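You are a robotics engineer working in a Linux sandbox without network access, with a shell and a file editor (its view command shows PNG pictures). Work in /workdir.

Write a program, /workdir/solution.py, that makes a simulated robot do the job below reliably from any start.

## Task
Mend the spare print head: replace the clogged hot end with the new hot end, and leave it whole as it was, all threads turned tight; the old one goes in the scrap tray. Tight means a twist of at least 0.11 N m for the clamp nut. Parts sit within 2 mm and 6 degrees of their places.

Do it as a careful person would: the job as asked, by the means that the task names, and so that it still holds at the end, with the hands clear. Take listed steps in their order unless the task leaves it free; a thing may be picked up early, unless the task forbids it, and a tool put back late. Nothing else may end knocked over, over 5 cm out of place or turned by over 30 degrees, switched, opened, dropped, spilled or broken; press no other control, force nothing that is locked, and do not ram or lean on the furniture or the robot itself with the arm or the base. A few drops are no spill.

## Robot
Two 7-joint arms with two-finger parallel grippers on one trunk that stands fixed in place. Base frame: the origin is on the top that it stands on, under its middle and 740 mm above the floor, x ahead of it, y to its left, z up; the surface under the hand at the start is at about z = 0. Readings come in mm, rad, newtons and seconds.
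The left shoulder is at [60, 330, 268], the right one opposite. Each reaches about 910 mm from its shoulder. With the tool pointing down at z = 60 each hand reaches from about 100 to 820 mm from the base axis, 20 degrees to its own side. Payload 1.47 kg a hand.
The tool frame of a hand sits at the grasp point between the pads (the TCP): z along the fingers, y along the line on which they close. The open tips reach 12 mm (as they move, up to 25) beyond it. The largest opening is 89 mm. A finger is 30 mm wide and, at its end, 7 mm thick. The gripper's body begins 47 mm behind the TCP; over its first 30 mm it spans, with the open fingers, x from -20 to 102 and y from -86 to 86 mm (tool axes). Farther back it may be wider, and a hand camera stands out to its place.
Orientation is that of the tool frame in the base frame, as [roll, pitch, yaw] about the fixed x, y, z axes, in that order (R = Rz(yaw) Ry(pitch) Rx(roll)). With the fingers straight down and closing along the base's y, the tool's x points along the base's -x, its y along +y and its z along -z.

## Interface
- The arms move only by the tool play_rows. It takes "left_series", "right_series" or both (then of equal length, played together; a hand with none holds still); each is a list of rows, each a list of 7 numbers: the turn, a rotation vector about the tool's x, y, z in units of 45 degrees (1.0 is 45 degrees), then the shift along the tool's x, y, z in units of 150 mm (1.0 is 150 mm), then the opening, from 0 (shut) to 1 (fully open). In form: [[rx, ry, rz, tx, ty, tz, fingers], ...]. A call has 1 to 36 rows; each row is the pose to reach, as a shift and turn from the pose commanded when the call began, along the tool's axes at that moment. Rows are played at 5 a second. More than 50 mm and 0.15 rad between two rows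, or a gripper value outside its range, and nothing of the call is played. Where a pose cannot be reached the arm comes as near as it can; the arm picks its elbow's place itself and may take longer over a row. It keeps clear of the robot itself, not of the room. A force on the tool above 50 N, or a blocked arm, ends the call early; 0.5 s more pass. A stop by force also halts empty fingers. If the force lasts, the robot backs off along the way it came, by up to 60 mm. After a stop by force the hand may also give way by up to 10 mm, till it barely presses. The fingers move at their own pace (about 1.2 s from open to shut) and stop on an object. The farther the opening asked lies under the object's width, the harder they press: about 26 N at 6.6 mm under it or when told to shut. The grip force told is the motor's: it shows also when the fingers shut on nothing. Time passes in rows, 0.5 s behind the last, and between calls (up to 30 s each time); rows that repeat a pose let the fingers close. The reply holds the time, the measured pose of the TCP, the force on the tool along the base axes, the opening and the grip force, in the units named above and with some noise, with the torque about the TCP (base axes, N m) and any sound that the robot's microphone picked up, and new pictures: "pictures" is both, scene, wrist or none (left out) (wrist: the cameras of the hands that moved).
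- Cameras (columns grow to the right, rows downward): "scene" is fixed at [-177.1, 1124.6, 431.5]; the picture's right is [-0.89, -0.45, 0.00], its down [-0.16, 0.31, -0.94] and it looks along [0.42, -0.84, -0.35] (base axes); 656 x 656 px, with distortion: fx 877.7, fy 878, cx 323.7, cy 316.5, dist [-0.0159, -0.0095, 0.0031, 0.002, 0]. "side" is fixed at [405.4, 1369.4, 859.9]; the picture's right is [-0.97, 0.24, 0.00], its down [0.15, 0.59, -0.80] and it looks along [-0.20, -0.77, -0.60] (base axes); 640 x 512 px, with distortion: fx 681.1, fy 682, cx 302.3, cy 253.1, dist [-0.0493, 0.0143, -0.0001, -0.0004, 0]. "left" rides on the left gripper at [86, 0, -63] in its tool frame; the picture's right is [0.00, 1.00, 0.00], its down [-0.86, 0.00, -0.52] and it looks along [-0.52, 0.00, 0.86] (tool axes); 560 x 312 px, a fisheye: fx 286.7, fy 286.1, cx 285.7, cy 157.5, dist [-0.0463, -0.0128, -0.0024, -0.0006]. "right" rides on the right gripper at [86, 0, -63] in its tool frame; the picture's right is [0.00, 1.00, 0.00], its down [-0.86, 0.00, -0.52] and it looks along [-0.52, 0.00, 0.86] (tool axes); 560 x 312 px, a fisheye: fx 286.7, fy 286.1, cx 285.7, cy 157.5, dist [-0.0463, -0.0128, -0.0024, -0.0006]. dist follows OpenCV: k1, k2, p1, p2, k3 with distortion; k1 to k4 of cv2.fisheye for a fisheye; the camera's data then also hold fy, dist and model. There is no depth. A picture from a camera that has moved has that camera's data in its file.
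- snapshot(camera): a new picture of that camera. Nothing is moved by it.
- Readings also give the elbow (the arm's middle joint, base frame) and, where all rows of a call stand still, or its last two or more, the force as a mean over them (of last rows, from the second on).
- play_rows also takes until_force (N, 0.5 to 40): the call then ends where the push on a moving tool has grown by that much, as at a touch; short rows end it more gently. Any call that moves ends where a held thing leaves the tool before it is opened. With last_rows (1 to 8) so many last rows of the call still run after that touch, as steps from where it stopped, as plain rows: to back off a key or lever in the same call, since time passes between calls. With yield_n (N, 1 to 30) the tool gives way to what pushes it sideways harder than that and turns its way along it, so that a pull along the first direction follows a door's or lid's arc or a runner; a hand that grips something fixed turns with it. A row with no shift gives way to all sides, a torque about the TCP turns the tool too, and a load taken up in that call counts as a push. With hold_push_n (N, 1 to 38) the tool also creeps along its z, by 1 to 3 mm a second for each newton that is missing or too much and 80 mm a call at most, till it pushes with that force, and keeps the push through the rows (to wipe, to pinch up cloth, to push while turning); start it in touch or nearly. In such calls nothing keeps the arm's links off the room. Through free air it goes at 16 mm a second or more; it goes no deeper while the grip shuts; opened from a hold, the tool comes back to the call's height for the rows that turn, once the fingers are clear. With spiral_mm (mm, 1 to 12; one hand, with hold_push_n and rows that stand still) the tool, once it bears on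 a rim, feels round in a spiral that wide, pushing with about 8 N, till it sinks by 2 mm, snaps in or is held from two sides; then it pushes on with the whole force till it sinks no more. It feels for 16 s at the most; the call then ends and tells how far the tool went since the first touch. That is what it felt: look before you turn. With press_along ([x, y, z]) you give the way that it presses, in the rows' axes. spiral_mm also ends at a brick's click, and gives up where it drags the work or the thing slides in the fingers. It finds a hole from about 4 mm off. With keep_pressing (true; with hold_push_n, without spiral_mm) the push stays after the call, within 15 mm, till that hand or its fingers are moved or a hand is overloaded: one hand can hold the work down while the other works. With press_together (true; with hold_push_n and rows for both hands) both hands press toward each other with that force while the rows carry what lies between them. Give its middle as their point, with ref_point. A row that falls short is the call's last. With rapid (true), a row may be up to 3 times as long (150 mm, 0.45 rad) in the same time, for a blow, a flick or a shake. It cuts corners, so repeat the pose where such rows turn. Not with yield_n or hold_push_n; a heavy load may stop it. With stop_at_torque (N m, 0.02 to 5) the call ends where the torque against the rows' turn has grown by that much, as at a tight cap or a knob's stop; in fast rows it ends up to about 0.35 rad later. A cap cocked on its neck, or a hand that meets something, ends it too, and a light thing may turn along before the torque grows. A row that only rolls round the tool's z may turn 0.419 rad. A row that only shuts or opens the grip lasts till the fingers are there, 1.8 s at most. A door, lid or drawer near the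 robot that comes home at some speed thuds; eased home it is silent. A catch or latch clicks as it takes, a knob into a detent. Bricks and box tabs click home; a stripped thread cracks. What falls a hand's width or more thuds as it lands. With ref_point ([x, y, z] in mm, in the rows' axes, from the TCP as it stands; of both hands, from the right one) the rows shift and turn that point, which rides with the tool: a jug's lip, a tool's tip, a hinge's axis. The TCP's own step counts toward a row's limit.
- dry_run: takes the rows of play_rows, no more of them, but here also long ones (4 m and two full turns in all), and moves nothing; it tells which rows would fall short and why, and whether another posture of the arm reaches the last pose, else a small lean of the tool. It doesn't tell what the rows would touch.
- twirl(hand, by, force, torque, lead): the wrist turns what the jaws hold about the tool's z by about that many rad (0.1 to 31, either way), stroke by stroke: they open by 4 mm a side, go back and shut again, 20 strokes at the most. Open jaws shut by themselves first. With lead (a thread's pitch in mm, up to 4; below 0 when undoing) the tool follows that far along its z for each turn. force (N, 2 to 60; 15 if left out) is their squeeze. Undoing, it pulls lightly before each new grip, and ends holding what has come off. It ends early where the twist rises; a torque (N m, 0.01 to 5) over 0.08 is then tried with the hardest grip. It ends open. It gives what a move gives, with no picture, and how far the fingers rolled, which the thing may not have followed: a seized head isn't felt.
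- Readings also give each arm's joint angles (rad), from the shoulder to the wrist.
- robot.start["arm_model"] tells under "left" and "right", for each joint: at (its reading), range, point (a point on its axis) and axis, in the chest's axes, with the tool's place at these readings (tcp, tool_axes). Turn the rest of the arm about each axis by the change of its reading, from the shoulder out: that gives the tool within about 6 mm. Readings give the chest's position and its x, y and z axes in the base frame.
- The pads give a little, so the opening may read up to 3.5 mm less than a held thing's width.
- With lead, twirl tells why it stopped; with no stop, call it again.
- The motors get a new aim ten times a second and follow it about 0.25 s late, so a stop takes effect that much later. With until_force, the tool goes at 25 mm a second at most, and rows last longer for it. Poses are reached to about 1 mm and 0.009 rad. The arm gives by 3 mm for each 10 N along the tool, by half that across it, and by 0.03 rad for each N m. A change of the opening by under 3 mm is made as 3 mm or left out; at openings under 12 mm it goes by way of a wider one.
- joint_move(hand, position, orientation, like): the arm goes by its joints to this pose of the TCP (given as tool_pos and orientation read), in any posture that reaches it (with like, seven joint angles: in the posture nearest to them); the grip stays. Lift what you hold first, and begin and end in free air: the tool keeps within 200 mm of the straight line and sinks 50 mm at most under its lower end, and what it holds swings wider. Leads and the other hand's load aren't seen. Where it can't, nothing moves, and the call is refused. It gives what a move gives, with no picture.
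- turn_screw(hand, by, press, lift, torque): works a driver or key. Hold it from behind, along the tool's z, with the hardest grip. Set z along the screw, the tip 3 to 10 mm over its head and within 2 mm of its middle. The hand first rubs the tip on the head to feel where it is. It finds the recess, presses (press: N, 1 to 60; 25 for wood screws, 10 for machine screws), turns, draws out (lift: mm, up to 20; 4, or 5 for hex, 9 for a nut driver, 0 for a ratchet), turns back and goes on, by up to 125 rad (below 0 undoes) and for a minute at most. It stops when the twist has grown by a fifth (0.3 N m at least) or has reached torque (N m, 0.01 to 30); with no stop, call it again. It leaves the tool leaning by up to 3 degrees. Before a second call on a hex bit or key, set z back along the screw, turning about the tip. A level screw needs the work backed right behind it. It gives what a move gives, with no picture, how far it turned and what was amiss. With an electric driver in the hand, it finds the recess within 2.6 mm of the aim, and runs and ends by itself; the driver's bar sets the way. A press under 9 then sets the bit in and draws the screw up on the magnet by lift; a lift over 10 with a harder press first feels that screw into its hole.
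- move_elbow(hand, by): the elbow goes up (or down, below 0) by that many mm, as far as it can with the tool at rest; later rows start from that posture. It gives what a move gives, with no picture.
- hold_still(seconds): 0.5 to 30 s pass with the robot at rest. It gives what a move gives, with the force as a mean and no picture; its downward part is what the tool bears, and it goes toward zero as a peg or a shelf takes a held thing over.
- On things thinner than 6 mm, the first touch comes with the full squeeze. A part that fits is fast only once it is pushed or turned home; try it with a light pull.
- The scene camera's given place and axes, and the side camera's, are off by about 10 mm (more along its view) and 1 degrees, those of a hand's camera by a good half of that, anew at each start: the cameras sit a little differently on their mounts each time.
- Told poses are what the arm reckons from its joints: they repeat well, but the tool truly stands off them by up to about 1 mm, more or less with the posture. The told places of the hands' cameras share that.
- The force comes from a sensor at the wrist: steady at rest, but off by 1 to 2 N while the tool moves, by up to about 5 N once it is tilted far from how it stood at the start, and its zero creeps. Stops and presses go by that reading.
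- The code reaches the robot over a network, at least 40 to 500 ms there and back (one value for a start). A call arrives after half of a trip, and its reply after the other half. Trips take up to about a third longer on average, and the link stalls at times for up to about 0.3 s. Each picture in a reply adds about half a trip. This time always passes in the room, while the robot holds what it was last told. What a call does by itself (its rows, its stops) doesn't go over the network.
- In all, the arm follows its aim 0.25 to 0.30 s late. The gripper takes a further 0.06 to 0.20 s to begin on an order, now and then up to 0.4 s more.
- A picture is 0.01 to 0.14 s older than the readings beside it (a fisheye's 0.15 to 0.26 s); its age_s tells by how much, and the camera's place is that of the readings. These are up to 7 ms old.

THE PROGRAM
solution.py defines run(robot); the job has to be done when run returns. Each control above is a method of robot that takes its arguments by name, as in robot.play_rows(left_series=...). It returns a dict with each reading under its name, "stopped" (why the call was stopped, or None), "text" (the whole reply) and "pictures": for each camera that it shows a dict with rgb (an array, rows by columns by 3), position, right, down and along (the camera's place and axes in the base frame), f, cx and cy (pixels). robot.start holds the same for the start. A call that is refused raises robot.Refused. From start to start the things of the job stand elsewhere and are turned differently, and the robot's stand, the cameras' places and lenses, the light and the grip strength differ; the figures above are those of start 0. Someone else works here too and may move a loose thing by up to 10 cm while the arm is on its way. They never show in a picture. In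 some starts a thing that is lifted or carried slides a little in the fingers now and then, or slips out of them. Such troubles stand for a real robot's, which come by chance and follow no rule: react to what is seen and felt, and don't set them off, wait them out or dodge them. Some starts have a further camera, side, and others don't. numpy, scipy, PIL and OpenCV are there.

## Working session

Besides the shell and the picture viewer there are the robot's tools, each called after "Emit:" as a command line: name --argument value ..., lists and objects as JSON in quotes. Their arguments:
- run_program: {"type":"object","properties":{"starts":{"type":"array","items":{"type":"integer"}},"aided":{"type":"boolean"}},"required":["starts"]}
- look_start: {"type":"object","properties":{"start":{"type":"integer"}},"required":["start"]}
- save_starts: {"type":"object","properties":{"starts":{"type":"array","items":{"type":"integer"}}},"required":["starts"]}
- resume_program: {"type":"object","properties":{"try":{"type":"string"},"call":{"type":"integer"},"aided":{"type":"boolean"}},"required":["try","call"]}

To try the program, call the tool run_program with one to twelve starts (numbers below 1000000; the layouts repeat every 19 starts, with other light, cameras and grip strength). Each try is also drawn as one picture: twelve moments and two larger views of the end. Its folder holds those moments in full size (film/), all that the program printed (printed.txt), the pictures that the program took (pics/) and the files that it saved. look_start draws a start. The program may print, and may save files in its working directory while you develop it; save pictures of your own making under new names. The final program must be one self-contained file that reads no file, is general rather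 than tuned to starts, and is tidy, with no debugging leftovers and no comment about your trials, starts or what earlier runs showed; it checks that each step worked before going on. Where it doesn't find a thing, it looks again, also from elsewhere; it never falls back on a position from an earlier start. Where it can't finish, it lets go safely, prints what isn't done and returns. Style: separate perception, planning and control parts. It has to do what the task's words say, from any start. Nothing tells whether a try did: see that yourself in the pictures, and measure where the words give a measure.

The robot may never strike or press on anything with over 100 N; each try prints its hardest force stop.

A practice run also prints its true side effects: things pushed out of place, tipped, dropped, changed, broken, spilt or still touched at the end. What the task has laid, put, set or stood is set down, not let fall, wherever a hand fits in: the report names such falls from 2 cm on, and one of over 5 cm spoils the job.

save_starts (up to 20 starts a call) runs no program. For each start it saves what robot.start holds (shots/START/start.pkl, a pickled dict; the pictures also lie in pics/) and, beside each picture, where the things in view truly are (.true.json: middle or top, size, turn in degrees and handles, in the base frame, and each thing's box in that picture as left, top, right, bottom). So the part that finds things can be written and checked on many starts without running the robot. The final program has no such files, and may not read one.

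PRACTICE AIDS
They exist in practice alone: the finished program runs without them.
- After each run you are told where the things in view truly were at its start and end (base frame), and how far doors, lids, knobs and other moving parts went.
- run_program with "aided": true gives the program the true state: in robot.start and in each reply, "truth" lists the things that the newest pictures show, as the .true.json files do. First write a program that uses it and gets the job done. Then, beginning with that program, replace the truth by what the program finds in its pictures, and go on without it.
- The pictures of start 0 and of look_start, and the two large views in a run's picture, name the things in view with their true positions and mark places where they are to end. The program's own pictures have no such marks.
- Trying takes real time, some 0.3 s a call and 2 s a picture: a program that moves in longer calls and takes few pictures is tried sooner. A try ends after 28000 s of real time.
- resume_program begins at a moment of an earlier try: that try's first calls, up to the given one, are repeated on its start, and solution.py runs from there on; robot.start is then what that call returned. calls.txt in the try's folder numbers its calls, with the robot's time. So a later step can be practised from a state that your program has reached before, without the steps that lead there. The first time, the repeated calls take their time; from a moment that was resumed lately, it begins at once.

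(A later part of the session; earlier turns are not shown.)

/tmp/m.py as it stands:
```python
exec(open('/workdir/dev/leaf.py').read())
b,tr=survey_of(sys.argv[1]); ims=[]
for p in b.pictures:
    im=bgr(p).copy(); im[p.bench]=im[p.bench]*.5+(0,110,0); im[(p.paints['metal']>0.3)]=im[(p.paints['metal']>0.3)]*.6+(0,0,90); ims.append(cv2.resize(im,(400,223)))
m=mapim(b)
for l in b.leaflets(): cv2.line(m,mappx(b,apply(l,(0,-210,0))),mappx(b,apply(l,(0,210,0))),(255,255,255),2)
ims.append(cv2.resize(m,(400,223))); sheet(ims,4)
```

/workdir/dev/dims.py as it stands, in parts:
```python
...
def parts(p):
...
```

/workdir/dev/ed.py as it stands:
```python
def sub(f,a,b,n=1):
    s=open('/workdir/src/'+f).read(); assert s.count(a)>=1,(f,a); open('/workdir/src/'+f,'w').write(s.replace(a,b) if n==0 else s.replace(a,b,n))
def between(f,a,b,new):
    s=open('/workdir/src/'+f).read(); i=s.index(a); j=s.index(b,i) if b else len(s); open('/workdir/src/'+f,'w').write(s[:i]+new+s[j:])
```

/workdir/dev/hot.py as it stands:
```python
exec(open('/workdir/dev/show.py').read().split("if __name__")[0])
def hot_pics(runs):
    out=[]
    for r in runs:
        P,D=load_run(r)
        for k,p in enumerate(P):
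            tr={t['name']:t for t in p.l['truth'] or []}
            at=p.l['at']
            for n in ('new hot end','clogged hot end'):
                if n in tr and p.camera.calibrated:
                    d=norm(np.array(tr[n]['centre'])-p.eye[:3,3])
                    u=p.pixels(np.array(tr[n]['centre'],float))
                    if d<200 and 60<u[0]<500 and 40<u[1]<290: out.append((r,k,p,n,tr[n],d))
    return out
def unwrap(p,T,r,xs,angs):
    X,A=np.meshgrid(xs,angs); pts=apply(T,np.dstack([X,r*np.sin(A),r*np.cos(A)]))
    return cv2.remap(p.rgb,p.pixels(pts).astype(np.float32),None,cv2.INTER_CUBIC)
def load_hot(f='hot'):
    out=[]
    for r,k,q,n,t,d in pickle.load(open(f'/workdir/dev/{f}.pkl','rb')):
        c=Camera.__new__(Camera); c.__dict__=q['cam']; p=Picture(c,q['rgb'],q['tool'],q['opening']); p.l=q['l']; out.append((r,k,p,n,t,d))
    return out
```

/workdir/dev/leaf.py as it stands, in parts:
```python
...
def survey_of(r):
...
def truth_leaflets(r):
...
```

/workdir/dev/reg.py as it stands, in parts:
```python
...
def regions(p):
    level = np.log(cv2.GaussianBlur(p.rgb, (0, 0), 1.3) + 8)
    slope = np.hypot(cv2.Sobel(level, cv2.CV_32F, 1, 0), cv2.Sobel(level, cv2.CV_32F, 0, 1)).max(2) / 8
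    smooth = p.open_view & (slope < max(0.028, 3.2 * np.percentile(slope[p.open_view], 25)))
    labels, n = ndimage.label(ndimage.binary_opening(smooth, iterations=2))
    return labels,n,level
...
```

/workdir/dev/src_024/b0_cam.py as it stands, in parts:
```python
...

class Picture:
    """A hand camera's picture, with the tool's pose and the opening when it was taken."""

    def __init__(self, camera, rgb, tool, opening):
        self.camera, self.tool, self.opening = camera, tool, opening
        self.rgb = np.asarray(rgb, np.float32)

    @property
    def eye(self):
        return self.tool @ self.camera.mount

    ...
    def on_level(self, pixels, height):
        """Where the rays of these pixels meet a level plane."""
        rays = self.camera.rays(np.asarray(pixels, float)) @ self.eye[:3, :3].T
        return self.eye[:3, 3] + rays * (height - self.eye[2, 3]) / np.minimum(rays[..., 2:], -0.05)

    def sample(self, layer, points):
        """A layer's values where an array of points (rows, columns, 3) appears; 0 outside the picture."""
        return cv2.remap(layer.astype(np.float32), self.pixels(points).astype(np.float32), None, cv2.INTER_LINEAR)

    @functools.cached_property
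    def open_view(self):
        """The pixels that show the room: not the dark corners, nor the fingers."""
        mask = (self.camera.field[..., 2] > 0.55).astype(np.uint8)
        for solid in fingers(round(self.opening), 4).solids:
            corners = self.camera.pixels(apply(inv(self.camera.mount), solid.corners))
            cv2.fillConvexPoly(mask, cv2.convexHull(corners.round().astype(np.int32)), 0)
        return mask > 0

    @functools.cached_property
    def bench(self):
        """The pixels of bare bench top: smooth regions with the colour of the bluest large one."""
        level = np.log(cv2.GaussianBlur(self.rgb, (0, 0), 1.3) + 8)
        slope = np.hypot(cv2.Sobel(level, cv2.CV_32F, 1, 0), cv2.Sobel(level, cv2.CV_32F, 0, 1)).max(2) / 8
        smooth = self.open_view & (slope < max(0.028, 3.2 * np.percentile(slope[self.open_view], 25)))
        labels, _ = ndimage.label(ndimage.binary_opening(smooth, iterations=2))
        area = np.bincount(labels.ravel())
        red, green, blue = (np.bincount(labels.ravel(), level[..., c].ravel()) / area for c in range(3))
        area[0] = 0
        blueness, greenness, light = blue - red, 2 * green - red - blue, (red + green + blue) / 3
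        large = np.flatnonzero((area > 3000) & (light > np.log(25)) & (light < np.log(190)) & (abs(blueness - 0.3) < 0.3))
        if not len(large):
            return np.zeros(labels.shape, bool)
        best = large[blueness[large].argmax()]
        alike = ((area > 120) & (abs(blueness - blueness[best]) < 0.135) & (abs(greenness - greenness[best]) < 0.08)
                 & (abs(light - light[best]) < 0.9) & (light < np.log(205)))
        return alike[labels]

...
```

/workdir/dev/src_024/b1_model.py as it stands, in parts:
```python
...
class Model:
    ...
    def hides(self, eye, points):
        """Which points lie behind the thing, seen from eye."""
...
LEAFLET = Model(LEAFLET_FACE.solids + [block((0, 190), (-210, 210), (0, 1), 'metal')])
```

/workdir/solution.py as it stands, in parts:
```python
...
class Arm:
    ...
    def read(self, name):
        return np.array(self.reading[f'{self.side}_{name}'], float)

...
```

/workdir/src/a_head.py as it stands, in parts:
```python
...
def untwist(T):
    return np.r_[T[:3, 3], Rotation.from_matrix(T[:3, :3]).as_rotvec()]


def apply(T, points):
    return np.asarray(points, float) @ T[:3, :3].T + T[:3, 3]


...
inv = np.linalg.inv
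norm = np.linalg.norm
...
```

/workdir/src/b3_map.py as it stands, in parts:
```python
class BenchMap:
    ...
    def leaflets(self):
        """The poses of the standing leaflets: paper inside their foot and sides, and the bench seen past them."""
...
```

```bash
cd /workdir; python3 /tmp/m.py 025_start85; cat > /tmp/r1.py <<'E'
import pickle,numpy as np
F=pickle.load(open('/workdir/dev/reg.pkl','rb'))
np.set_printoptions(precision=2,suppress=True,linewidth=200)
for r in ['025_start85','021_start1','021_start6']:
    a=F[r]; print(r); print(a[a[:,2]>2000])
E
python3 /tmp/r1.py
```

```text
025_start85
[[    0.       1.    3829.       0.25     0.06     4.28     1.       0.  ]
 [    0.       1.    4769.      -0.05     0.05     5.04     0.       1.  ]
 [    0.       1.   26940.       0.13     0.07     5.06     0.83     0.17]
 [    0.       1.    3559.      -0.76    -0.07     3.47     0.       0.  ]
 [    0.       1.    4570.      -0.04     0.05     5.06     0.       1.  ]
 [    0.       1.    2590.      -0.06     0.05     5.09     0.       1.  ]
 [    0.       1.   16349.      -0.16     0.04     4.43     0.       0.  ]
 [    0.       1.   10058.      -0.05     0.05     5.09     0.       1.  ]
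 [    0.       1.    3837.      -0.06     0.05     5.11     0.       1.  ]
 [    0.       1.   10715.       0.03     0.03     5.56     0.02     0.08]
 [    1.       0.   19819.       0.3      0.07     4.32     1.       0.  ]
 [    1.       0.   17485.       0.2      0.08     5.01     1.       0.  ]
 [    1.       0.   12015.       0.27     0.06     4.28     1.       0.  ]
 [    1.       0.    2238.      -0.01     0.04     5.08     0.       1.  ]
 [    1.       0.    4081.      -0.01     0.06     5.04     0.       0.98]
 [    1.       0.    2204.      -0.01     0.05     5.1      0.       1.  ]
 [    1.       0.    3251.      -0.02     0.05     5.2      0.       1.  ]
 [    1.       0.    2918.      -0.       0.06     5.15     0.       1.  ]
 [    1.       0.    3736.      -0.03     0.06     4.67     0.       0.  ]
 [    1.       0.    7404.       0.       0.       5.57     0.1      0.  ]
 [    2.       0.   44131.       0.28     0.07     4.27     0.95     0.  ]
 [    2.       0.   33449.       0.21     0.07     4.72     1.       0.  ]
 [    2.       0.    2712.       0.19     0.07     5.       1.       0.  ]
 [    2.       0.    2184.      -0.03     0.05     5.05     0.       1.  ]
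 [    3.       0.   12484.       0.07     0.03     5.18     0.35     0.  ]
 [    3.       0.   67380.       0.25     0.07     4.5      1.       0.  ]
 [    3.       0.    3609.       0.11     0.06     5.       0.58     0.42]
 [    4.       0.    7430.       0.19     0.07     4.83     1.       0.  ]
 [    4.       0.   27380.      -0.05     0.06     4.68     0.       0.  ]
 [    4.       0.   39688.       0.29     0.07     4.25     0.98     0.  ]
 [    4.       0.    5482.       0.06     0.03     5.09     0.07     0.  ]
 [    4.       0.    2635.      -0.       0.08     4.92     0.27     0.  ]
 [    5.       0.   39843.       0.28     0.08     4.27     0.93     0.  ]
 [    5.       0.   16871.      -0.08     0.07     4.57     0.       0.  ]
 [    5.       0.    2827.      -0.01     0.08     4.92     0.08     0.  ]
 [    5.       0.    5681.      -0.01     0.08     4.94     0.       0.  ]
 [    5.       0.    4853.       0.01     0.04     4.82     0.47     0.  ]
 [    5.       0.    2104.      -0.7     -0.11     4.04     0.       0.  ]
 [    5.       0.    2723.       0.05     0.07     4.42     0.13     0.  ]
 [    6.       1.    3272.      -0.04     0.02     5.54     0.2      0.  ]
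 [    6.       1.   23542.       0.21     0.06     4.19     1.       0.  ]
 [    6.       1.   12667.       0.1     -0.       5.27     0.       0.05]
 [    6.       1.   23283.       0.05     0.07     4.69     0.57     0.43]
 [    6.       1.    7100.       0.27     0.06     4.03     1.       0.  ]
 [    7.       1.    6568.      -0.01     0.       5.56     0.8      0.  ]
 [    7.       1.    6522.       0.17     0.07     4.85     1.       0.  ]
 [    7.       1.   45972.       0.19     0.06     4.52     1.       0.  ]
 [    7.       1.    4786.      -0.57    -0.05     4.19     0.       0.  ]
 [    7.       1.    2649.      -0.08     0.05     4.89     0.       1.  ]
 [    7.       1.    2347.       0.06     0.03     5.19     0.42     0.  ]
 [    8.       1.   36382.       0.14     0.06     4.5      0.75     0.25]
 [    8.       1.    2813.       0.18     0.08     4.71     0.95     0.03]
 [    8.       1.   30226.       0.1     -0.       5.25     0.       0.  ]
 [    8.       1.    6476.      -0.01     0.01     5.55     0.13     0.  ]
 [    8.       1.    3798.      -0.05     0.06     4.75     0.       1.  ]
 [    8.       1.    2314.      -0.06     0.06     4.75     0.       1.  ]
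 [    8.       1.    2500.       0.16     0.07     4.72     1.       0.  ]
 [    9.       1.    8268.      -0.72    -0.05     3.61     0.       0.  ]
 [    9.       1.   15568.      -0.16     0.03     4.4      0.       0.  ]
 [    9.       1.   41057.       0.15     0.07     4.99     0.85     0.15]
 [    9.       1.    5326.      -0.       0.       5.57     0.3      0.  ]
 [    9.       1.    6252.       0.08     0.       5.51     0.       0.  ]]
021_start1
[[    0.       1.   65846.       0.09     0.06     5.01     1.       0.  ]
 [    0.       1.    4942.      -0.84    -0.06     4.09     0.       0.  ]
 [    0.       1.    2922.      -0.91    -0.07     3.88     0.       0.  ]
 [    0.       1.    5556.      -0.32     0.02     4.47     0.       0.  ]
 [    0.       1.    7574.      -0.32     0.04     4.35     0.       0.  ]
 [    1.       0.    2765.       0.13     0.06     3.94     1.       0.  ]
 [    1.       0.   30882.       0.04     0.06     4.83     1.       0.  ]
 [    1.       0.    2192.      -0.16     0.06     4.71     0.       0.97]
 [    1.       0.    7928.       0.1      0.06     3.71     0.82     0.  ]
 [    1.       0.    3026.      -0.13     0.05     5.       0.       1.  ]
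 [    1.       0.    3018.      -0.14     0.05     4.3      0.       1.  ]
 [    1.       0.    4558.      -0.16     0.06     4.71     0.       1.  ]
 [    1.       0.   14847.       0.01    -0.       5.42     0.       0.02]
 [    1.       0.   17592.      -0.23     0.04     4.39     0.       0.  ]
 [    2.       0.   22986.       0.12     0.06     4.13     1.       0.  ]
 [    2.       0.   30967.       0.04     0.06     4.93     0.97     0.  ]
 [    2.       0.    2268.      -0.92    -0.08     3.6      0.       0.  ]
 [    2.       0.    3857.       0.14     0.04     4.49     0.92     0.  ]
 [    2.       0.    3082.       0.1      0.05     3.95     1.       0.  ]
 [    3.       0.    2108.      -0.93    -0.08     3.64     0.       0.  ]
 [    3.       0.   21723.       0.13     0.06     4.23     1.       0.  ]
 [    3.       0.    4043.      -0.04    -0.01     5.18     0.3      0.  ]
 [    3.       0.   36521.       0.03     0.06     5.05     0.97     0.  ]
 [    3.       0.    2377.      -0.79    -0.09     4.24     0.       0.  ]
 [    4.       0.    2391.       0.03     0.06     4.92     1.       0.  ]
 [    4.       0.    2203.      -0.       0.05     4.93     0.93     0.07]
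 [    4.       0.    5321.      -0.1      0.01     4.75     0.03     0.  ]
 [    4.       0.   29801.       0.12     0.06     4.15     0.98     0.  ]
 [    4.       0.   16354.      -0.19     0.05     4.57     0.       0.03]
 [    4.       0.    2561.      -0.16     0.06     4.88     0.       1.  ]
 [    4.       0.    3134.      -0.15     0.06     4.88     0.       1.  ]
 [    4.       0.    3111.      -0.84    -0.08     3.88     0.       0.  ]
 [    4.       0.    2925.      -0.16     0.06     4.85     0.       1.  ]
 [    5.       0.    6120.      -0.93    -0.07     3.62     0.       0.  ]
 [    5.       0.    9855.      -0.7     -0.03     4.17     0.       0.  ]
 [    5.       0.   38002.       0.13     0.07     4.14     0.87     0.  ]
 [    5.       0.    4914.      -0.14     0.03     4.69     0.2      0.  ]
 [    5.       0.   15673.      -0.24     0.04     4.62     0.       0.  ]
 [    5.       0.    2991.      -0.09     0.05     4.35     0.       0.  ]
 [    5.       0.    3004.       0.02     0.05     5.03     1.       0.  ]
 [    5.       0.    2504.       0.02     0.05     5.02     0.98     0.  ]
 [    6.       1.    3041.      -0.1      0.05     5.51     0.15     0.  ]
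 [    6.       1.   16147.       0.04     0.05     4.57     1.       0.  ]
 [    6.       1.   12309.      -0.03    -0.       5.41     0.       0.  ]
 [    6.       1.   32742.      -0.01     0.06     4.74     1.       0.  ]
 [    6.       1.    8997.      -0.25     0.04     4.41     0.       0.  ]
 [    7.       1.    2301.      -0.91    -0.1      3.82     0.       0.  ]
 [    7.       1.    2507.      -0.14     0.03     5.15     0.37     0.  ]
 [    7.       1.    2038.      -0.21     0.       4.84     0.03     0.97]
 [    7.       1.   46382.       0.01     0.06     4.61     1.       0.  ]
 [    7.       1.    2435.      -0.85     0.       3.98     0.       0.  ]
 [    7.       1.    2581.      -0.9     -0.13     3.76     0.       0.  ]
 [    7.       1.    4488.      -0.18     0.05     4.9      0.       1.  ]
 [    7.       1.    3809.      -0.74    -0.06     4.01     0.       0.  ]
 [    7.       1.    2712.      -0.03     0.       5.36     0.       0.05]
 [    8.       1.   10112.       0.08     0.05     4.72     1.       0.  ]
 [    8.       1.    2902.      -0.2      0.01     4.85     0.       1.  ]
 [    8.       1.   29099.      -0.03    -0.       5.35     0.       0.  ]
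 [    8.       1.    3575.      -0.18     0.04     4.88     0.       1.  ]
 [    8.       1.   13488.       0.07     0.04     4.34     1.       0.  ]
 [    8.       1.   10257.      -0.18     0.05     4.89     0.       1.  ]
 [    8.       1.    7401.      -0.1      0.01     5.52     0.07     0.  ]
 [    8.       1.    9699.      -0.01     0.06     4.66     0.97     0.03]
 [    9.       1.   45148.       0.08     0.05     4.7      0.87     0.08]
 [    9.       1.    4911.      -0.32     0.03     4.18     0.       0.  ]
 [    9.       1.   10602.      -0.04     0.       5.38     0.       0.03]
 [    9.       1.    6630.       0.09     0.02     4.19     1.       0.  ]
 [    9.       1.    3544.      -0.2      0.02     4.83     0.07     0.93]
 [    9.       1.    6123.      -0.11     0.03     5.46     0.23     0.  ]]
021_start6
[[    0.       1.   30224.       0.16     0.07     4.43     1.       0.  ]
 [    0.       1.    6759.      -0.04     0.06     5.18     0.03     0.97]
 [    0.       1.    3523.      -0.06     0.06     5.18     0.       1.  ]
 [    0.       1.    6018.      -0.05     0.06     5.13     0.       1.  ]
 [    0.       1.   14995.       0.05    -0.02     5.45     0.       0.  ]
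 [    0.       1.    5499.      -0.07     0.06     5.14     0.       1.  ]
 [    0.       1.    2924.      -0.07     0.06     5.13     0.       1.  ]
 [    0.       1.    4491.      -0.18     0.07     4.49     0.       0.  ]
 [    1.       0.    6191.      -0.75    -0.06     4.37     0.       0.  ]
 [    1.       0.   61920.       0.14     0.06     4.31     0.98     0.  ]
 [    1.       0.    8960.      -0.11     0.05     5.03     0.02     0.97]
 [    1.       0.    2889.      -0.89    -0.07     3.9      0.       0.  ]
 [    1.       0.    2060.      -0.91    -0.06     3.7      0.       0.  ]
 [    1.       0.    2499.      -0.24     0.04     4.5      0.       0.  ]
 [    1.       0.    2060.      -0.17     0.05     4.91     0.       0.  ]
 [    2.       0.    9813.      -0.07     0.02     3.67     0.72     0.  ]
 [    2.       0.    4158.      -0.06     0.01     4.08     0.6      0.4 ]
 [    2.       0.    2591.      -0.1      0.05     5.12     0.       1.  ]
 [    2.       0.    2303.       0.02    -0.03     5.45     0.       0.28]
 [    2.       0.    2018.      -0.09     0.03     4.51     0.       0.03]
 [    2.       0.    3166.       0.2      0.05     4.65     1.       0.  ]
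 [    2.       0.   10486.      -0.11     0.05     5.08     0.       1.  ]
 [    2.       0.   12041.      -0.21     0.05     4.43     0.       0.02]
 [    2.       0.    6442.       0.19     0.05     4.61     1.       0.  ]
 [    2.       0.   23386.       0.16     0.06     4.3      1.       0.  ]
 [    3.       0.   42247.       0.18     0.05     4.43     1.       0.  ]
 [    3.       0.    4323.      -0.09     0.05     5.18     0.       1.  ]
 [    3.       0.    2349.       0.02    -0.03     5.46     0.       0.48]
 [    3.       0.   16995.      -0.06     0.       5.23     0.12     0.  ]
 [    3.       0.    3420.      -0.1      0.05     5.11     0.       1.  ]
 [    3.       0.    2170.      -1.37    -1.51     3.97     0.       0.  ]
 [    3.       0.    4308.      -0.12     0.05     5.06     0.       1.  ]
 [    4.       0.    4139.      -0.1      0.05     5.03     0.       1.  ]
 [    4.       0.   67627.       0.15     0.06     4.25     1.       0.  ]
 [    4.       0.    3395.      -0.07     0.01     4.96     0.38     0.  ]
 [    5.       0.   55353.       0.14     0.06     4.35     0.98     0.  ]
 [    5.       0.   15440.      -0.77    -0.07     4.38     0.       0.  ]
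 [    5.       0.   14919.      -0.81    -0.09     4.12     0.       0.  ]
 [    6.       1.   16838.       0.07    -0.03     5.17     0.       0.  ]
 [    6.       1.    2111.      -0.04     0.06     4.57     0.       0.  ]
 [    6.       1.    4269.      -0.08     0.05     4.55     0.       0.  ]
 [    6.       1.   17664.       0.23     0.07     4.26     0.9      0.  ]
 [    6.       1.    3456.      -0.18     0.07     4.32     0.       0.  ]
 [    6.       1.    3351.      -0.       0.01     5.01     0.07     0.  ]
 [    6.       1.    2882.      -0.07     0.05     5.05     0.       0.97]
 [    6.       1.    2756.      -0.05     0.07     4.93     0.       1.  ]
 [    6.       1.    7633.       0.24     0.07     4.39     1.       0.  ]
 [    6.       1.    2319.      -0.06     0.06     4.9      0.       1.  ]
 [    6.       1.    7059.       0.21     0.07     4.11     1.       0.  ]
 [    7.       1.   10681.      -0.01     0.01     4.88     0.12     0.  ]
 [    7.       1.   43855.       0.24     0.07     4.24     1.       0.  ]
 [    7.       1.   20061.       0.07    -0.02     5.14     0.       0.  ]
 [    7.       1.    4245.      -0.05     0.07     4.8      0.       1.  ]
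 [    7.       1.    4257.      -0.04     0.07     4.82     0.       1.  ]
 [    8.       1.   48216.       0.06    -0.02     5.38     0.       0.  ]
 [    8.       1.   19719.       0.25     0.06     4.68     0.97     0.  ]
 [    8.       1.    2424.       0.02     0.02     5.1      0.       0.  ]
 [    8.       1.    2487.      -0.08     0.04     4.49     0.       0.  ]
 [    8.       1.   15202.      -0.       0.01     5.49     0.42     0.  ]
 [    8.       1.    7323.      -0.07     0.05     5.26     0.       1.  ]]
```

View /workdir/v/a.png

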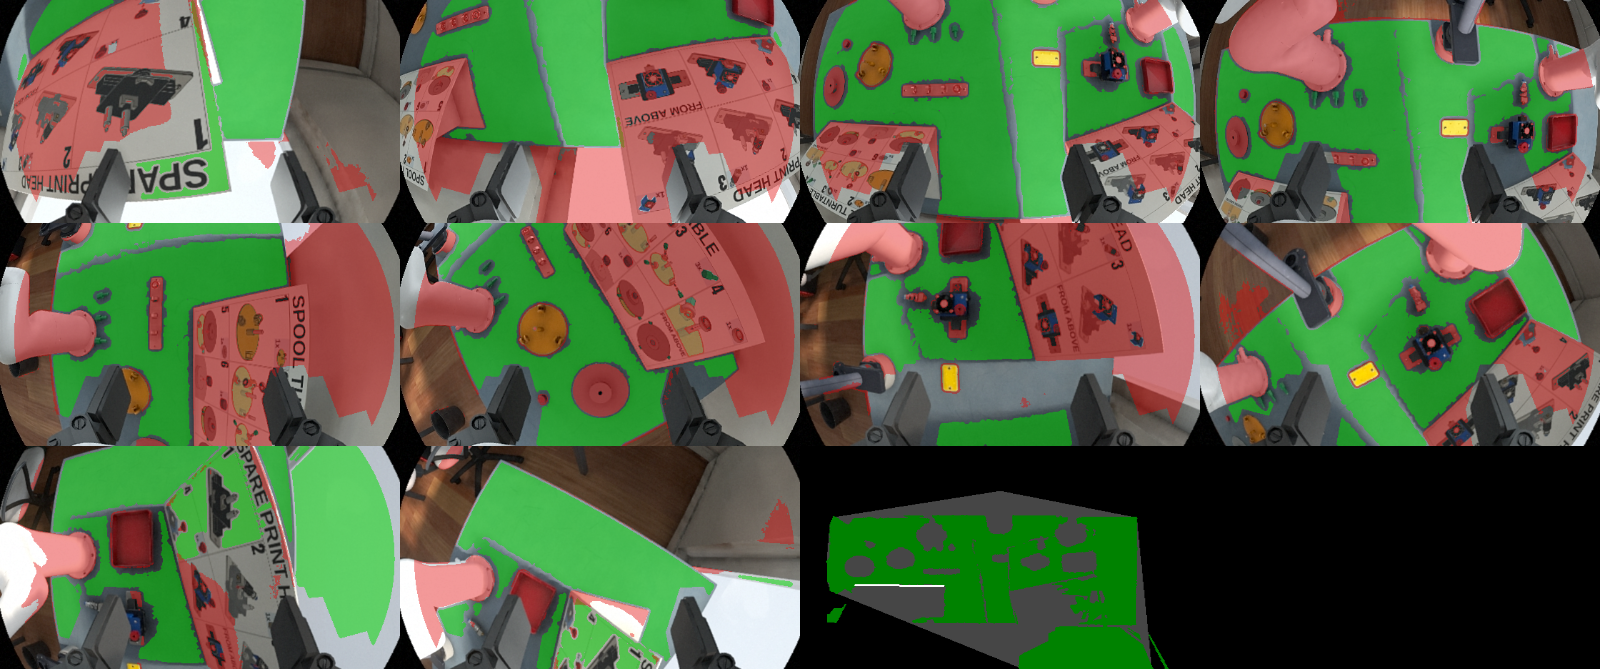

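```bash
cd /workdir; cat > /tmp/e.py <<'E'
exec(open('/workdir/dev/ed.py').read())
between('b0_cam.py','''        """The pixels of bare bench top''','''    @functools.cached_property
    def paints''','''        """The pixels of bare bench top: smooth ones with the colour of the bluest large region, in sun or shade."""
        level = np.log(cv2.GaussianBlur(self.rgb, (0, 0), 1.3) + 8)
        slope = np.hypot(cv2.Sobel(level, cv2.CV_32F, 1, 0), cv2.Sobel(level, cv2.CV_32F, 0, 1)).max(2) / 8
        smooth = self.open_view & (slope < max(0.028, 3.2 * np.percentile(slope[self.open_view], 25)))
        red, green, blue = np.moveaxis(local_mean(level, smooth, 3.5), -1, 0)
        blueness, greenness, light = blue - red, 2 * green - red - blue, (red + green + blue) / 3
        smooth &= (light > np.log(20)) & (light < np.log(205))
        large = [region for region in regions(smooth, 3000) if abs(blueness[region].mean() - 0.3) < 0.3]
        if not large:
            return np.zeros(smooth.shape, bool)
        best = max(large, key=lambda region: blueness[region].mean())
        alike = (smooth & (abs(blueness - np.percentile(blueness[best], 70)) < 0.14)
                 & (abs(greenness - np.median(greenness[best])) < 0.045) & (abs(light - light[best].mean()) < 1))
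        return functools.reduce(np.logical_or, regions(alike, 120), np.zeros(smooth.shape, bool))

''')
sub('b0_cam.py','''class Picture:''','''def regions(mask, area):
    """The masks of a mask's connected regions that have at least this area, without their thin parts."""
    labels, _ = ndimage.label(ndimage.binary_opening(mask, iterations=2))
    return [labels == k for k in np.flatnonzero(np.bincount(labels.ravel()) > area) if k]


def local_mean(layers, mask, radius):
    """The layers of a picture, averaged over the pixels of a mask nearby."""
    weight = mask.astype(np.float32)[..., None]
    sums = cv2.GaussianBlur(np.dstack([layers * weight, weight]), (0, 0), radius)
    return sums[..., :-1] / (sums[..., -1:] + 1e-6)


class Picture:''')
E
cat dev/ed.py; cp solution.py /tmp/sol_old.py; cat dev/show.py | head -40; cat build.sh
```

```text
def sub(f,a,b,n=1):
    s=open('/workdir/src/'+f).read(); assert s.count(a)>=1,(f,a); open('/workdir/src/'+f,'w').write(s.replace(a,b) if n==0 else s.replace(a,b,n))
def between(f,a,b,new):
    s=open('/workdir/src/'+f).read(); i=s.index(a); j=s.index(b,i) if b else len(s); open('/workdir/src/'+f,'w').write(s[:i]+new+s[j:])
exec(open('/workdir/dev/lib.py').read())
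def load_run(d):
    D=pickle.load(open(f'/workdir/runs/{d}/pics.pkl' if '_' in d else glob.glob(f'/workdir/runs/{d}*/pics.pkl')[0],'rb')); st=D['start']; P=[]
    for l in D['pics']:
        cam=Camera(st['pictures'][l['side']],tool_of(st,l['side'])) if not P or P[-1].l['side']!=l['side'] else __import__('copy').copy(P[-1].camera)
        cam.calibrated=not np.allclose(l['mount'],Camera(st['pictures'][l['side']],tool_of(st,l['side'])).mount) if not P or P[-1].l['side']!=l['side'] or not np.allclose(l['mount'],cam.mount) else cam.calibrated
        cam.mount=l['mount']; p=Picture(cam,cv2.imdecode(l['jpg'],1),l['tool'],l['width']); p.l=l; P.append(p)
    return P,D
if __name__=='__main__' and sys.argv[0].endswith('show.py'):
    P,D=load_run(sys.argv[1]); ims=[]
    for k in sys.argv[2:]:
        im=bgr(P[int(k)]).copy(); cv2.putText(im,k,(5,20),0,.6,(0,255,255),2); ims.append(im)
    sheet(ims,min(3,len(ims)))
#!/bin/sh
# ./build.sh [final]
cd /workdir; cat src/*.py > solution.py
[ "$1" = final ] || cat dev/hook.py $1 >> solution.py
python3 -c "exec(open('/workdir/solution.py').read())"
```

```bash
cd /workdir; cat dev/lib.py | head -30; cat > dev/bm.py <<'E'
exec(open('/workdir/dev/leaf.py').read())
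SC=pickle.load(open('/workdir/dev/scenes.pkl','rb'))
def f(r):
    b,tr=survey_of(r); n=int(r.split('start')[1])%19; LF=truth_leaflets(r)
    bare=SC[n]['bare']; ii,jj=np.nonzero(ndimage.binary_opening(bare,iterations=4)); hull=ConvexHull(np.c_[ii,jj]*4.+b.CORNER).equations
    good=pap=off=0; worst=0
    for p in b.pictures:
        yy,xx=np.nonzero(p.bench[::4,::4]); 
        if not len(xx): continue
        P=p.on_level(np.c_[xx,yy]*4,0); paper=np.zeros(len(P),bool)
        for l in LF:
            ins=np.ones(len(P),bool)
            for d in ((8,0,0),(-8,0,0),(0,12,0),(0,-12,0)): ins&=LEAFLET.hides(apply(inv(l),p.eye[:3,3]),apply(inv(l),P+d))
            paper|=ins
        out=(P[:,:2]@hull[:,:2].T+hull[:,2]).max(1)>60
        good+=(~paper&~out).sum(); pap+=paper.sum(); off+=(out&~paper).sum()
    L=b.leaflets(); errs=[min([norm(untwist(inv(t)@l)[:2]) for l in L]+[999]) for t in LF]
    return '%s good %d paper %d off %d leaflets %d/%d %s'%(r,good,pap,off,len(L),len(LF),np.round(errs))
if __name__=='__main__':
    import multiprocessing
    R=[os.path.basename(os.path.dirname(d)) for d in sorted(glob.glob('/workdir/runs/02*/pics.pkl'))]
    with multiprocessing.Pool(2) as P: print('\n'.join(P.map(f,R,1)))
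E
export OMP_NUM_THREADS=1; time python3 dev/bm.py > /tmp/bm_old.txt; python3 /tmp/e.py; ./build.sh; time python3 dev/bm.py > /tmp/bm_new.txt; paste /tmp/bm_old.txt /tmp/bm_new.txt | column -t -s$'\t'
```

```text
import sys, pickle, time, glob, json, os
_src='/workdir/src/'
for _f in sorted(glob.glob(_src+'[a-e]*.py')): exec(compile(open(_f).read(),_f,'exec'))
np.set_printoptions(precision=2,suppress=True,linewidth=200)
def tool_of(r,s): return pose(r[s+'_tool_pos'],Rotation.from_euler('xyz',r[s+'_orientation']).as_matrix())
def start_pics(st):
    out=[]
    for s in ('left','right'):
        T=tool_of(st,s); out.append(Picture(Camera(st['pictures'][s],T),st['pictures'][s]['rgb'],T,88.7))
    return out
def sheet(ims,n,name='a'):
    ims=list(ims)
    while len(ims)%n: ims.append(ims[0]*0)
    cv2.imwrite(f'/workdir/v/{name}.png',np.vstack([np.hstack(ims[k:k+n]) for k in range(0,len(ims),n)]))
def bgr(p,g=0.8): return (255*(np.clip(p.rgb if hasattr(p,'rgb') else p,0,255)[:,:,::-1]/255.)**g).astype(np.uint8)
def load_survey(f):
    D=pickle.load(open(f,'rb')); st=D['start']
    class Rb: start=st
    arms={s:Arm(Rb,s) for s in ('left','right')}
    b=BenchMap(np.vstack([MAST]+[a.spheres() for a in arms.values()]))
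    truth={}
    for l in D['log']:
        b.add(Picture(arms[l['side']].camera,l['rgb'],l['tool'],l['width']))
        for t in l['truth'] or []: truth[(t['name'],tuple(t.get('centre',t.get('top'))))]=t
    return b,arms,list(truth.values()),D
def mapim(b):
    eq=b.outline(); ins=(b.cells[...,:2]@eq[:,:2].T+eq[:,2]).max(-1)<0
    im=np.zeros(b.bare.shape+(3,),np.uint8); im[ins]=70; im[b.bare]=(0,130,0); return im
def mappx(b,p): return (int((p[1]-b.CORNER[1])/b.CELL),int((p[0]-b.CORNER[0])/b.CELL))
def overlay(model,p,T,im,f,off,col=(0,255,0)):
real	1m50.836s
user	3m29.722s
sys	0m4.766s

real	1m57.697s
user	3m43.861s
sys	0m4.739s
bash: column: command not found
```

```bash
cd /workdir; paste /tmp/bm_old.txt <(cut -d' ' -f2- /tmp/bm_new.txt) | sed 's/good //g; s/leaflets //g; s/_start/_/'
```

```text
021_1 29375 paper 204 off 0 2/2 [5. 7.]	28460 paper 0 off 8 2/2 [5. 7.]
021_10 36148 paper 0 off 271 2/1 [3.]	35918 paper 0 off 0 2/1 [3.]
021_11 33205 paper 0 off 0 2/2 [2. 1.]	33186 paper 0 off 0 2/2 [2. 1.]
021_13 32449 paper 0 off 64 2/1 [7.]	32306 paper 0 off 64 2/1 [7.]
021_15 28285 paper 0 off 0 2/1 [4.]	27825 paper 0 off 0 2/1 [4.]
021_2 25468 paper 0 off 5 2/2 [2. 0.]	25329 paper 0 off 5 2/2 [2. 0.]
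021_3 31995 paper 0 off 3 2/2 [7. 3.]	31486 paper 0 off 0 2/2 [7. 3.]
021_4 32608 paper 0 off 0 2/2 [5. 5.]	32563 paper 0 off 0 2/2 [5. 5.]
021_6 24268 paper 29 off 0 2/1 [2.]	24241 paper 0 off 0 2/1 [2.]
021_7 23961 paper 0 off 33 1/1 [7.]	23885 paper 0 off 0 1/1 [7.]
021_8 34180 paper 0 off 0 2/1 [3.]	34086 paper 0 off 0 2/1 [3.]
021_9 31693 paper 0 off 0 2/1 [1.]	31641 paper 0 off 0 2/1 [1.]
022_39 30164 paper 130 off 0 2/2 [1. 7.]	30024 paper 0 off 0 2/2 [1. 7.]
022_41 34962 paper 0 off 0 2/2 [6. 6.]	34715 paper 0 off 0 2/2 [6. 6.]
022_42 31895 paper 0 off 0 2/2 [1. 5.]	31863 paper 0 off 0 2/2 [2. 5.]
022_44 26083 paper 0 off 16 2/1 [8.]	26053 paper 0 off 16 2/1 [8.]
022_48 35516 paper 0 off 0 2/1 [5.]	35499 paper 0 off 0 2/1 [5.]
022_49 31954 paper 0 off 0 2/2 [4. 4.]	31951 paper 0 off 0 2/2 [4. 4.]
022_50 33080 paper 0 off 0 2/2 [3. 6.]	32713 paper 0 off 0 2/2 [3. 6.]
022_51 33255 paper 0 off 0 2/1 [1.]	33191 paper 0 off 0 2/1 [1.]
022_52 31671 paper 0 off 0 2/1 [4.]	31561 paper 0 off 0 2/1 [4.]
022_54 36375 paper 1 off 0 2/2 [5. 5.]	35883 paper 1 off 0 2/2 [5. 5.]
022_55 32382 paper 0 off 0 2/1 [4.]	31991 paper 0 off 0 2/1 [4.]
022_56 24957 paper 0 off 0 1/0 []	24791 paper 0 off 0 1/0 []
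024_57 34952 paper 0 off 0 2/2 [4. 3.]	34683 paper 0 off 0 2/2 [4. 3.]
024_58 32716 paper 130 off 1 2/2 [4. 4.]	32673 paper 1 off 0 2/2 [4. 4.]
024_65 35598 paper 0 off 0 2/1 [3.]	35577 paper 0 off 0 2/1 [3.]
024_66 32212 paper 55 off 0 2/1 [2.]	32174 paper 55 off 0 2/1 [2.]
024_67 35356 paper 0 off 0 2/1 [2.]	34567 paper 0 off 0 2/1 [2.]
024_68 32103 paper 45 off 0 2/2 [ 4. 11.]	32085 paper 45 off 0 2/2 [ 4. 11.]
024_70 33308 paper 6 off 56 2/1 [7.]	32821 paper 6 off 56 2/1 [7.]
024_71 32128 paper 0 off 0 2/1 [4.]	32051 paper 0 off 0 2/1 [5.]
024_72 28437 paper 12 off 22 1/1 [1.]	28415 paper 0 off 0 1/1 [1.]
024_74 32151 paper 45 off 17 2/1 [5.]	32028 paper 45 off 17 2/1 [5.]
024_75 25127 paper 0 off 39 1/0 []	24757 paper 0 off 0 2/0 []
025_76 33229 paper 0 off 0 2/2 [3. 3.]	33228 paper 0 off 0 2/2 [3. 3.]
025_77 30826 paper 0 off 0 2/2 [3. 9.]	30803 paper 0 off 0 2/2 [3. 9.]
025_78 26703 paper 0 off 26 2/2 [1. 4.]	26627 paper 0 off 26 2/2 [1. 4.]
025_81 34200 paper 0 off 0 2/1 [5.]	34139 paper 0 off 0 2/1 [5.]
025_84 35867 paper 0 off 0 2/1 [2.]	35747 paper 0 off 0 2/1 [2.]
025_85 29856 paper 1111 off 1637 1/1 [726.]	30127 paper 0 off 0 2/1 [2.]
025_86 35058 paper 0 off 0 2/1 [3.]	35022 paper 0 off 0 2/1 [3.]
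025_90 31773 paper 0 off 0 2/1 [5.]	31680 paper 0 off 0 2/1 [5.]
025_93 31451 paper 10 off 14 2/1 [3.]	31276 paper 10 off 14 2/1 [3.]
025_94 27552 paper 0 off 7 1/0 []	27466 paper 0 off 7 1/0 []
```

```bash
cd /workdir; python3 /tmp/m.py 025_start94; cp v/a.png v/b.png; python3 /tmp/m.py 024_start75; python3 dev/leaf.py 025_start94 024_start75 022_start56 021_start7 021_start15 024_start72
```

```text
025_start94 true 0: [-64 2 -180 d 999 999 57238.5 front 124]
024_start75 true 0: [-26 724 180 d 999 999 57238.5 front 89] [-56 -1 180 d 999 999 57238.5 front 116]
022_start56 true 0: [-55 7 180 d 999 999 57238.5 front 115]
021_start7 true 1: [-71 155 -180 d 3 -6 0.3 front 130]
021_start15 true 1: [-70 56 180 d 4 1 -0.2 front 130] [-29 730 180 d -37 -673 -0.2 front 92]
024_start72 true 1: [-67 56 179 d 1 1 -1.2 front 128]
```

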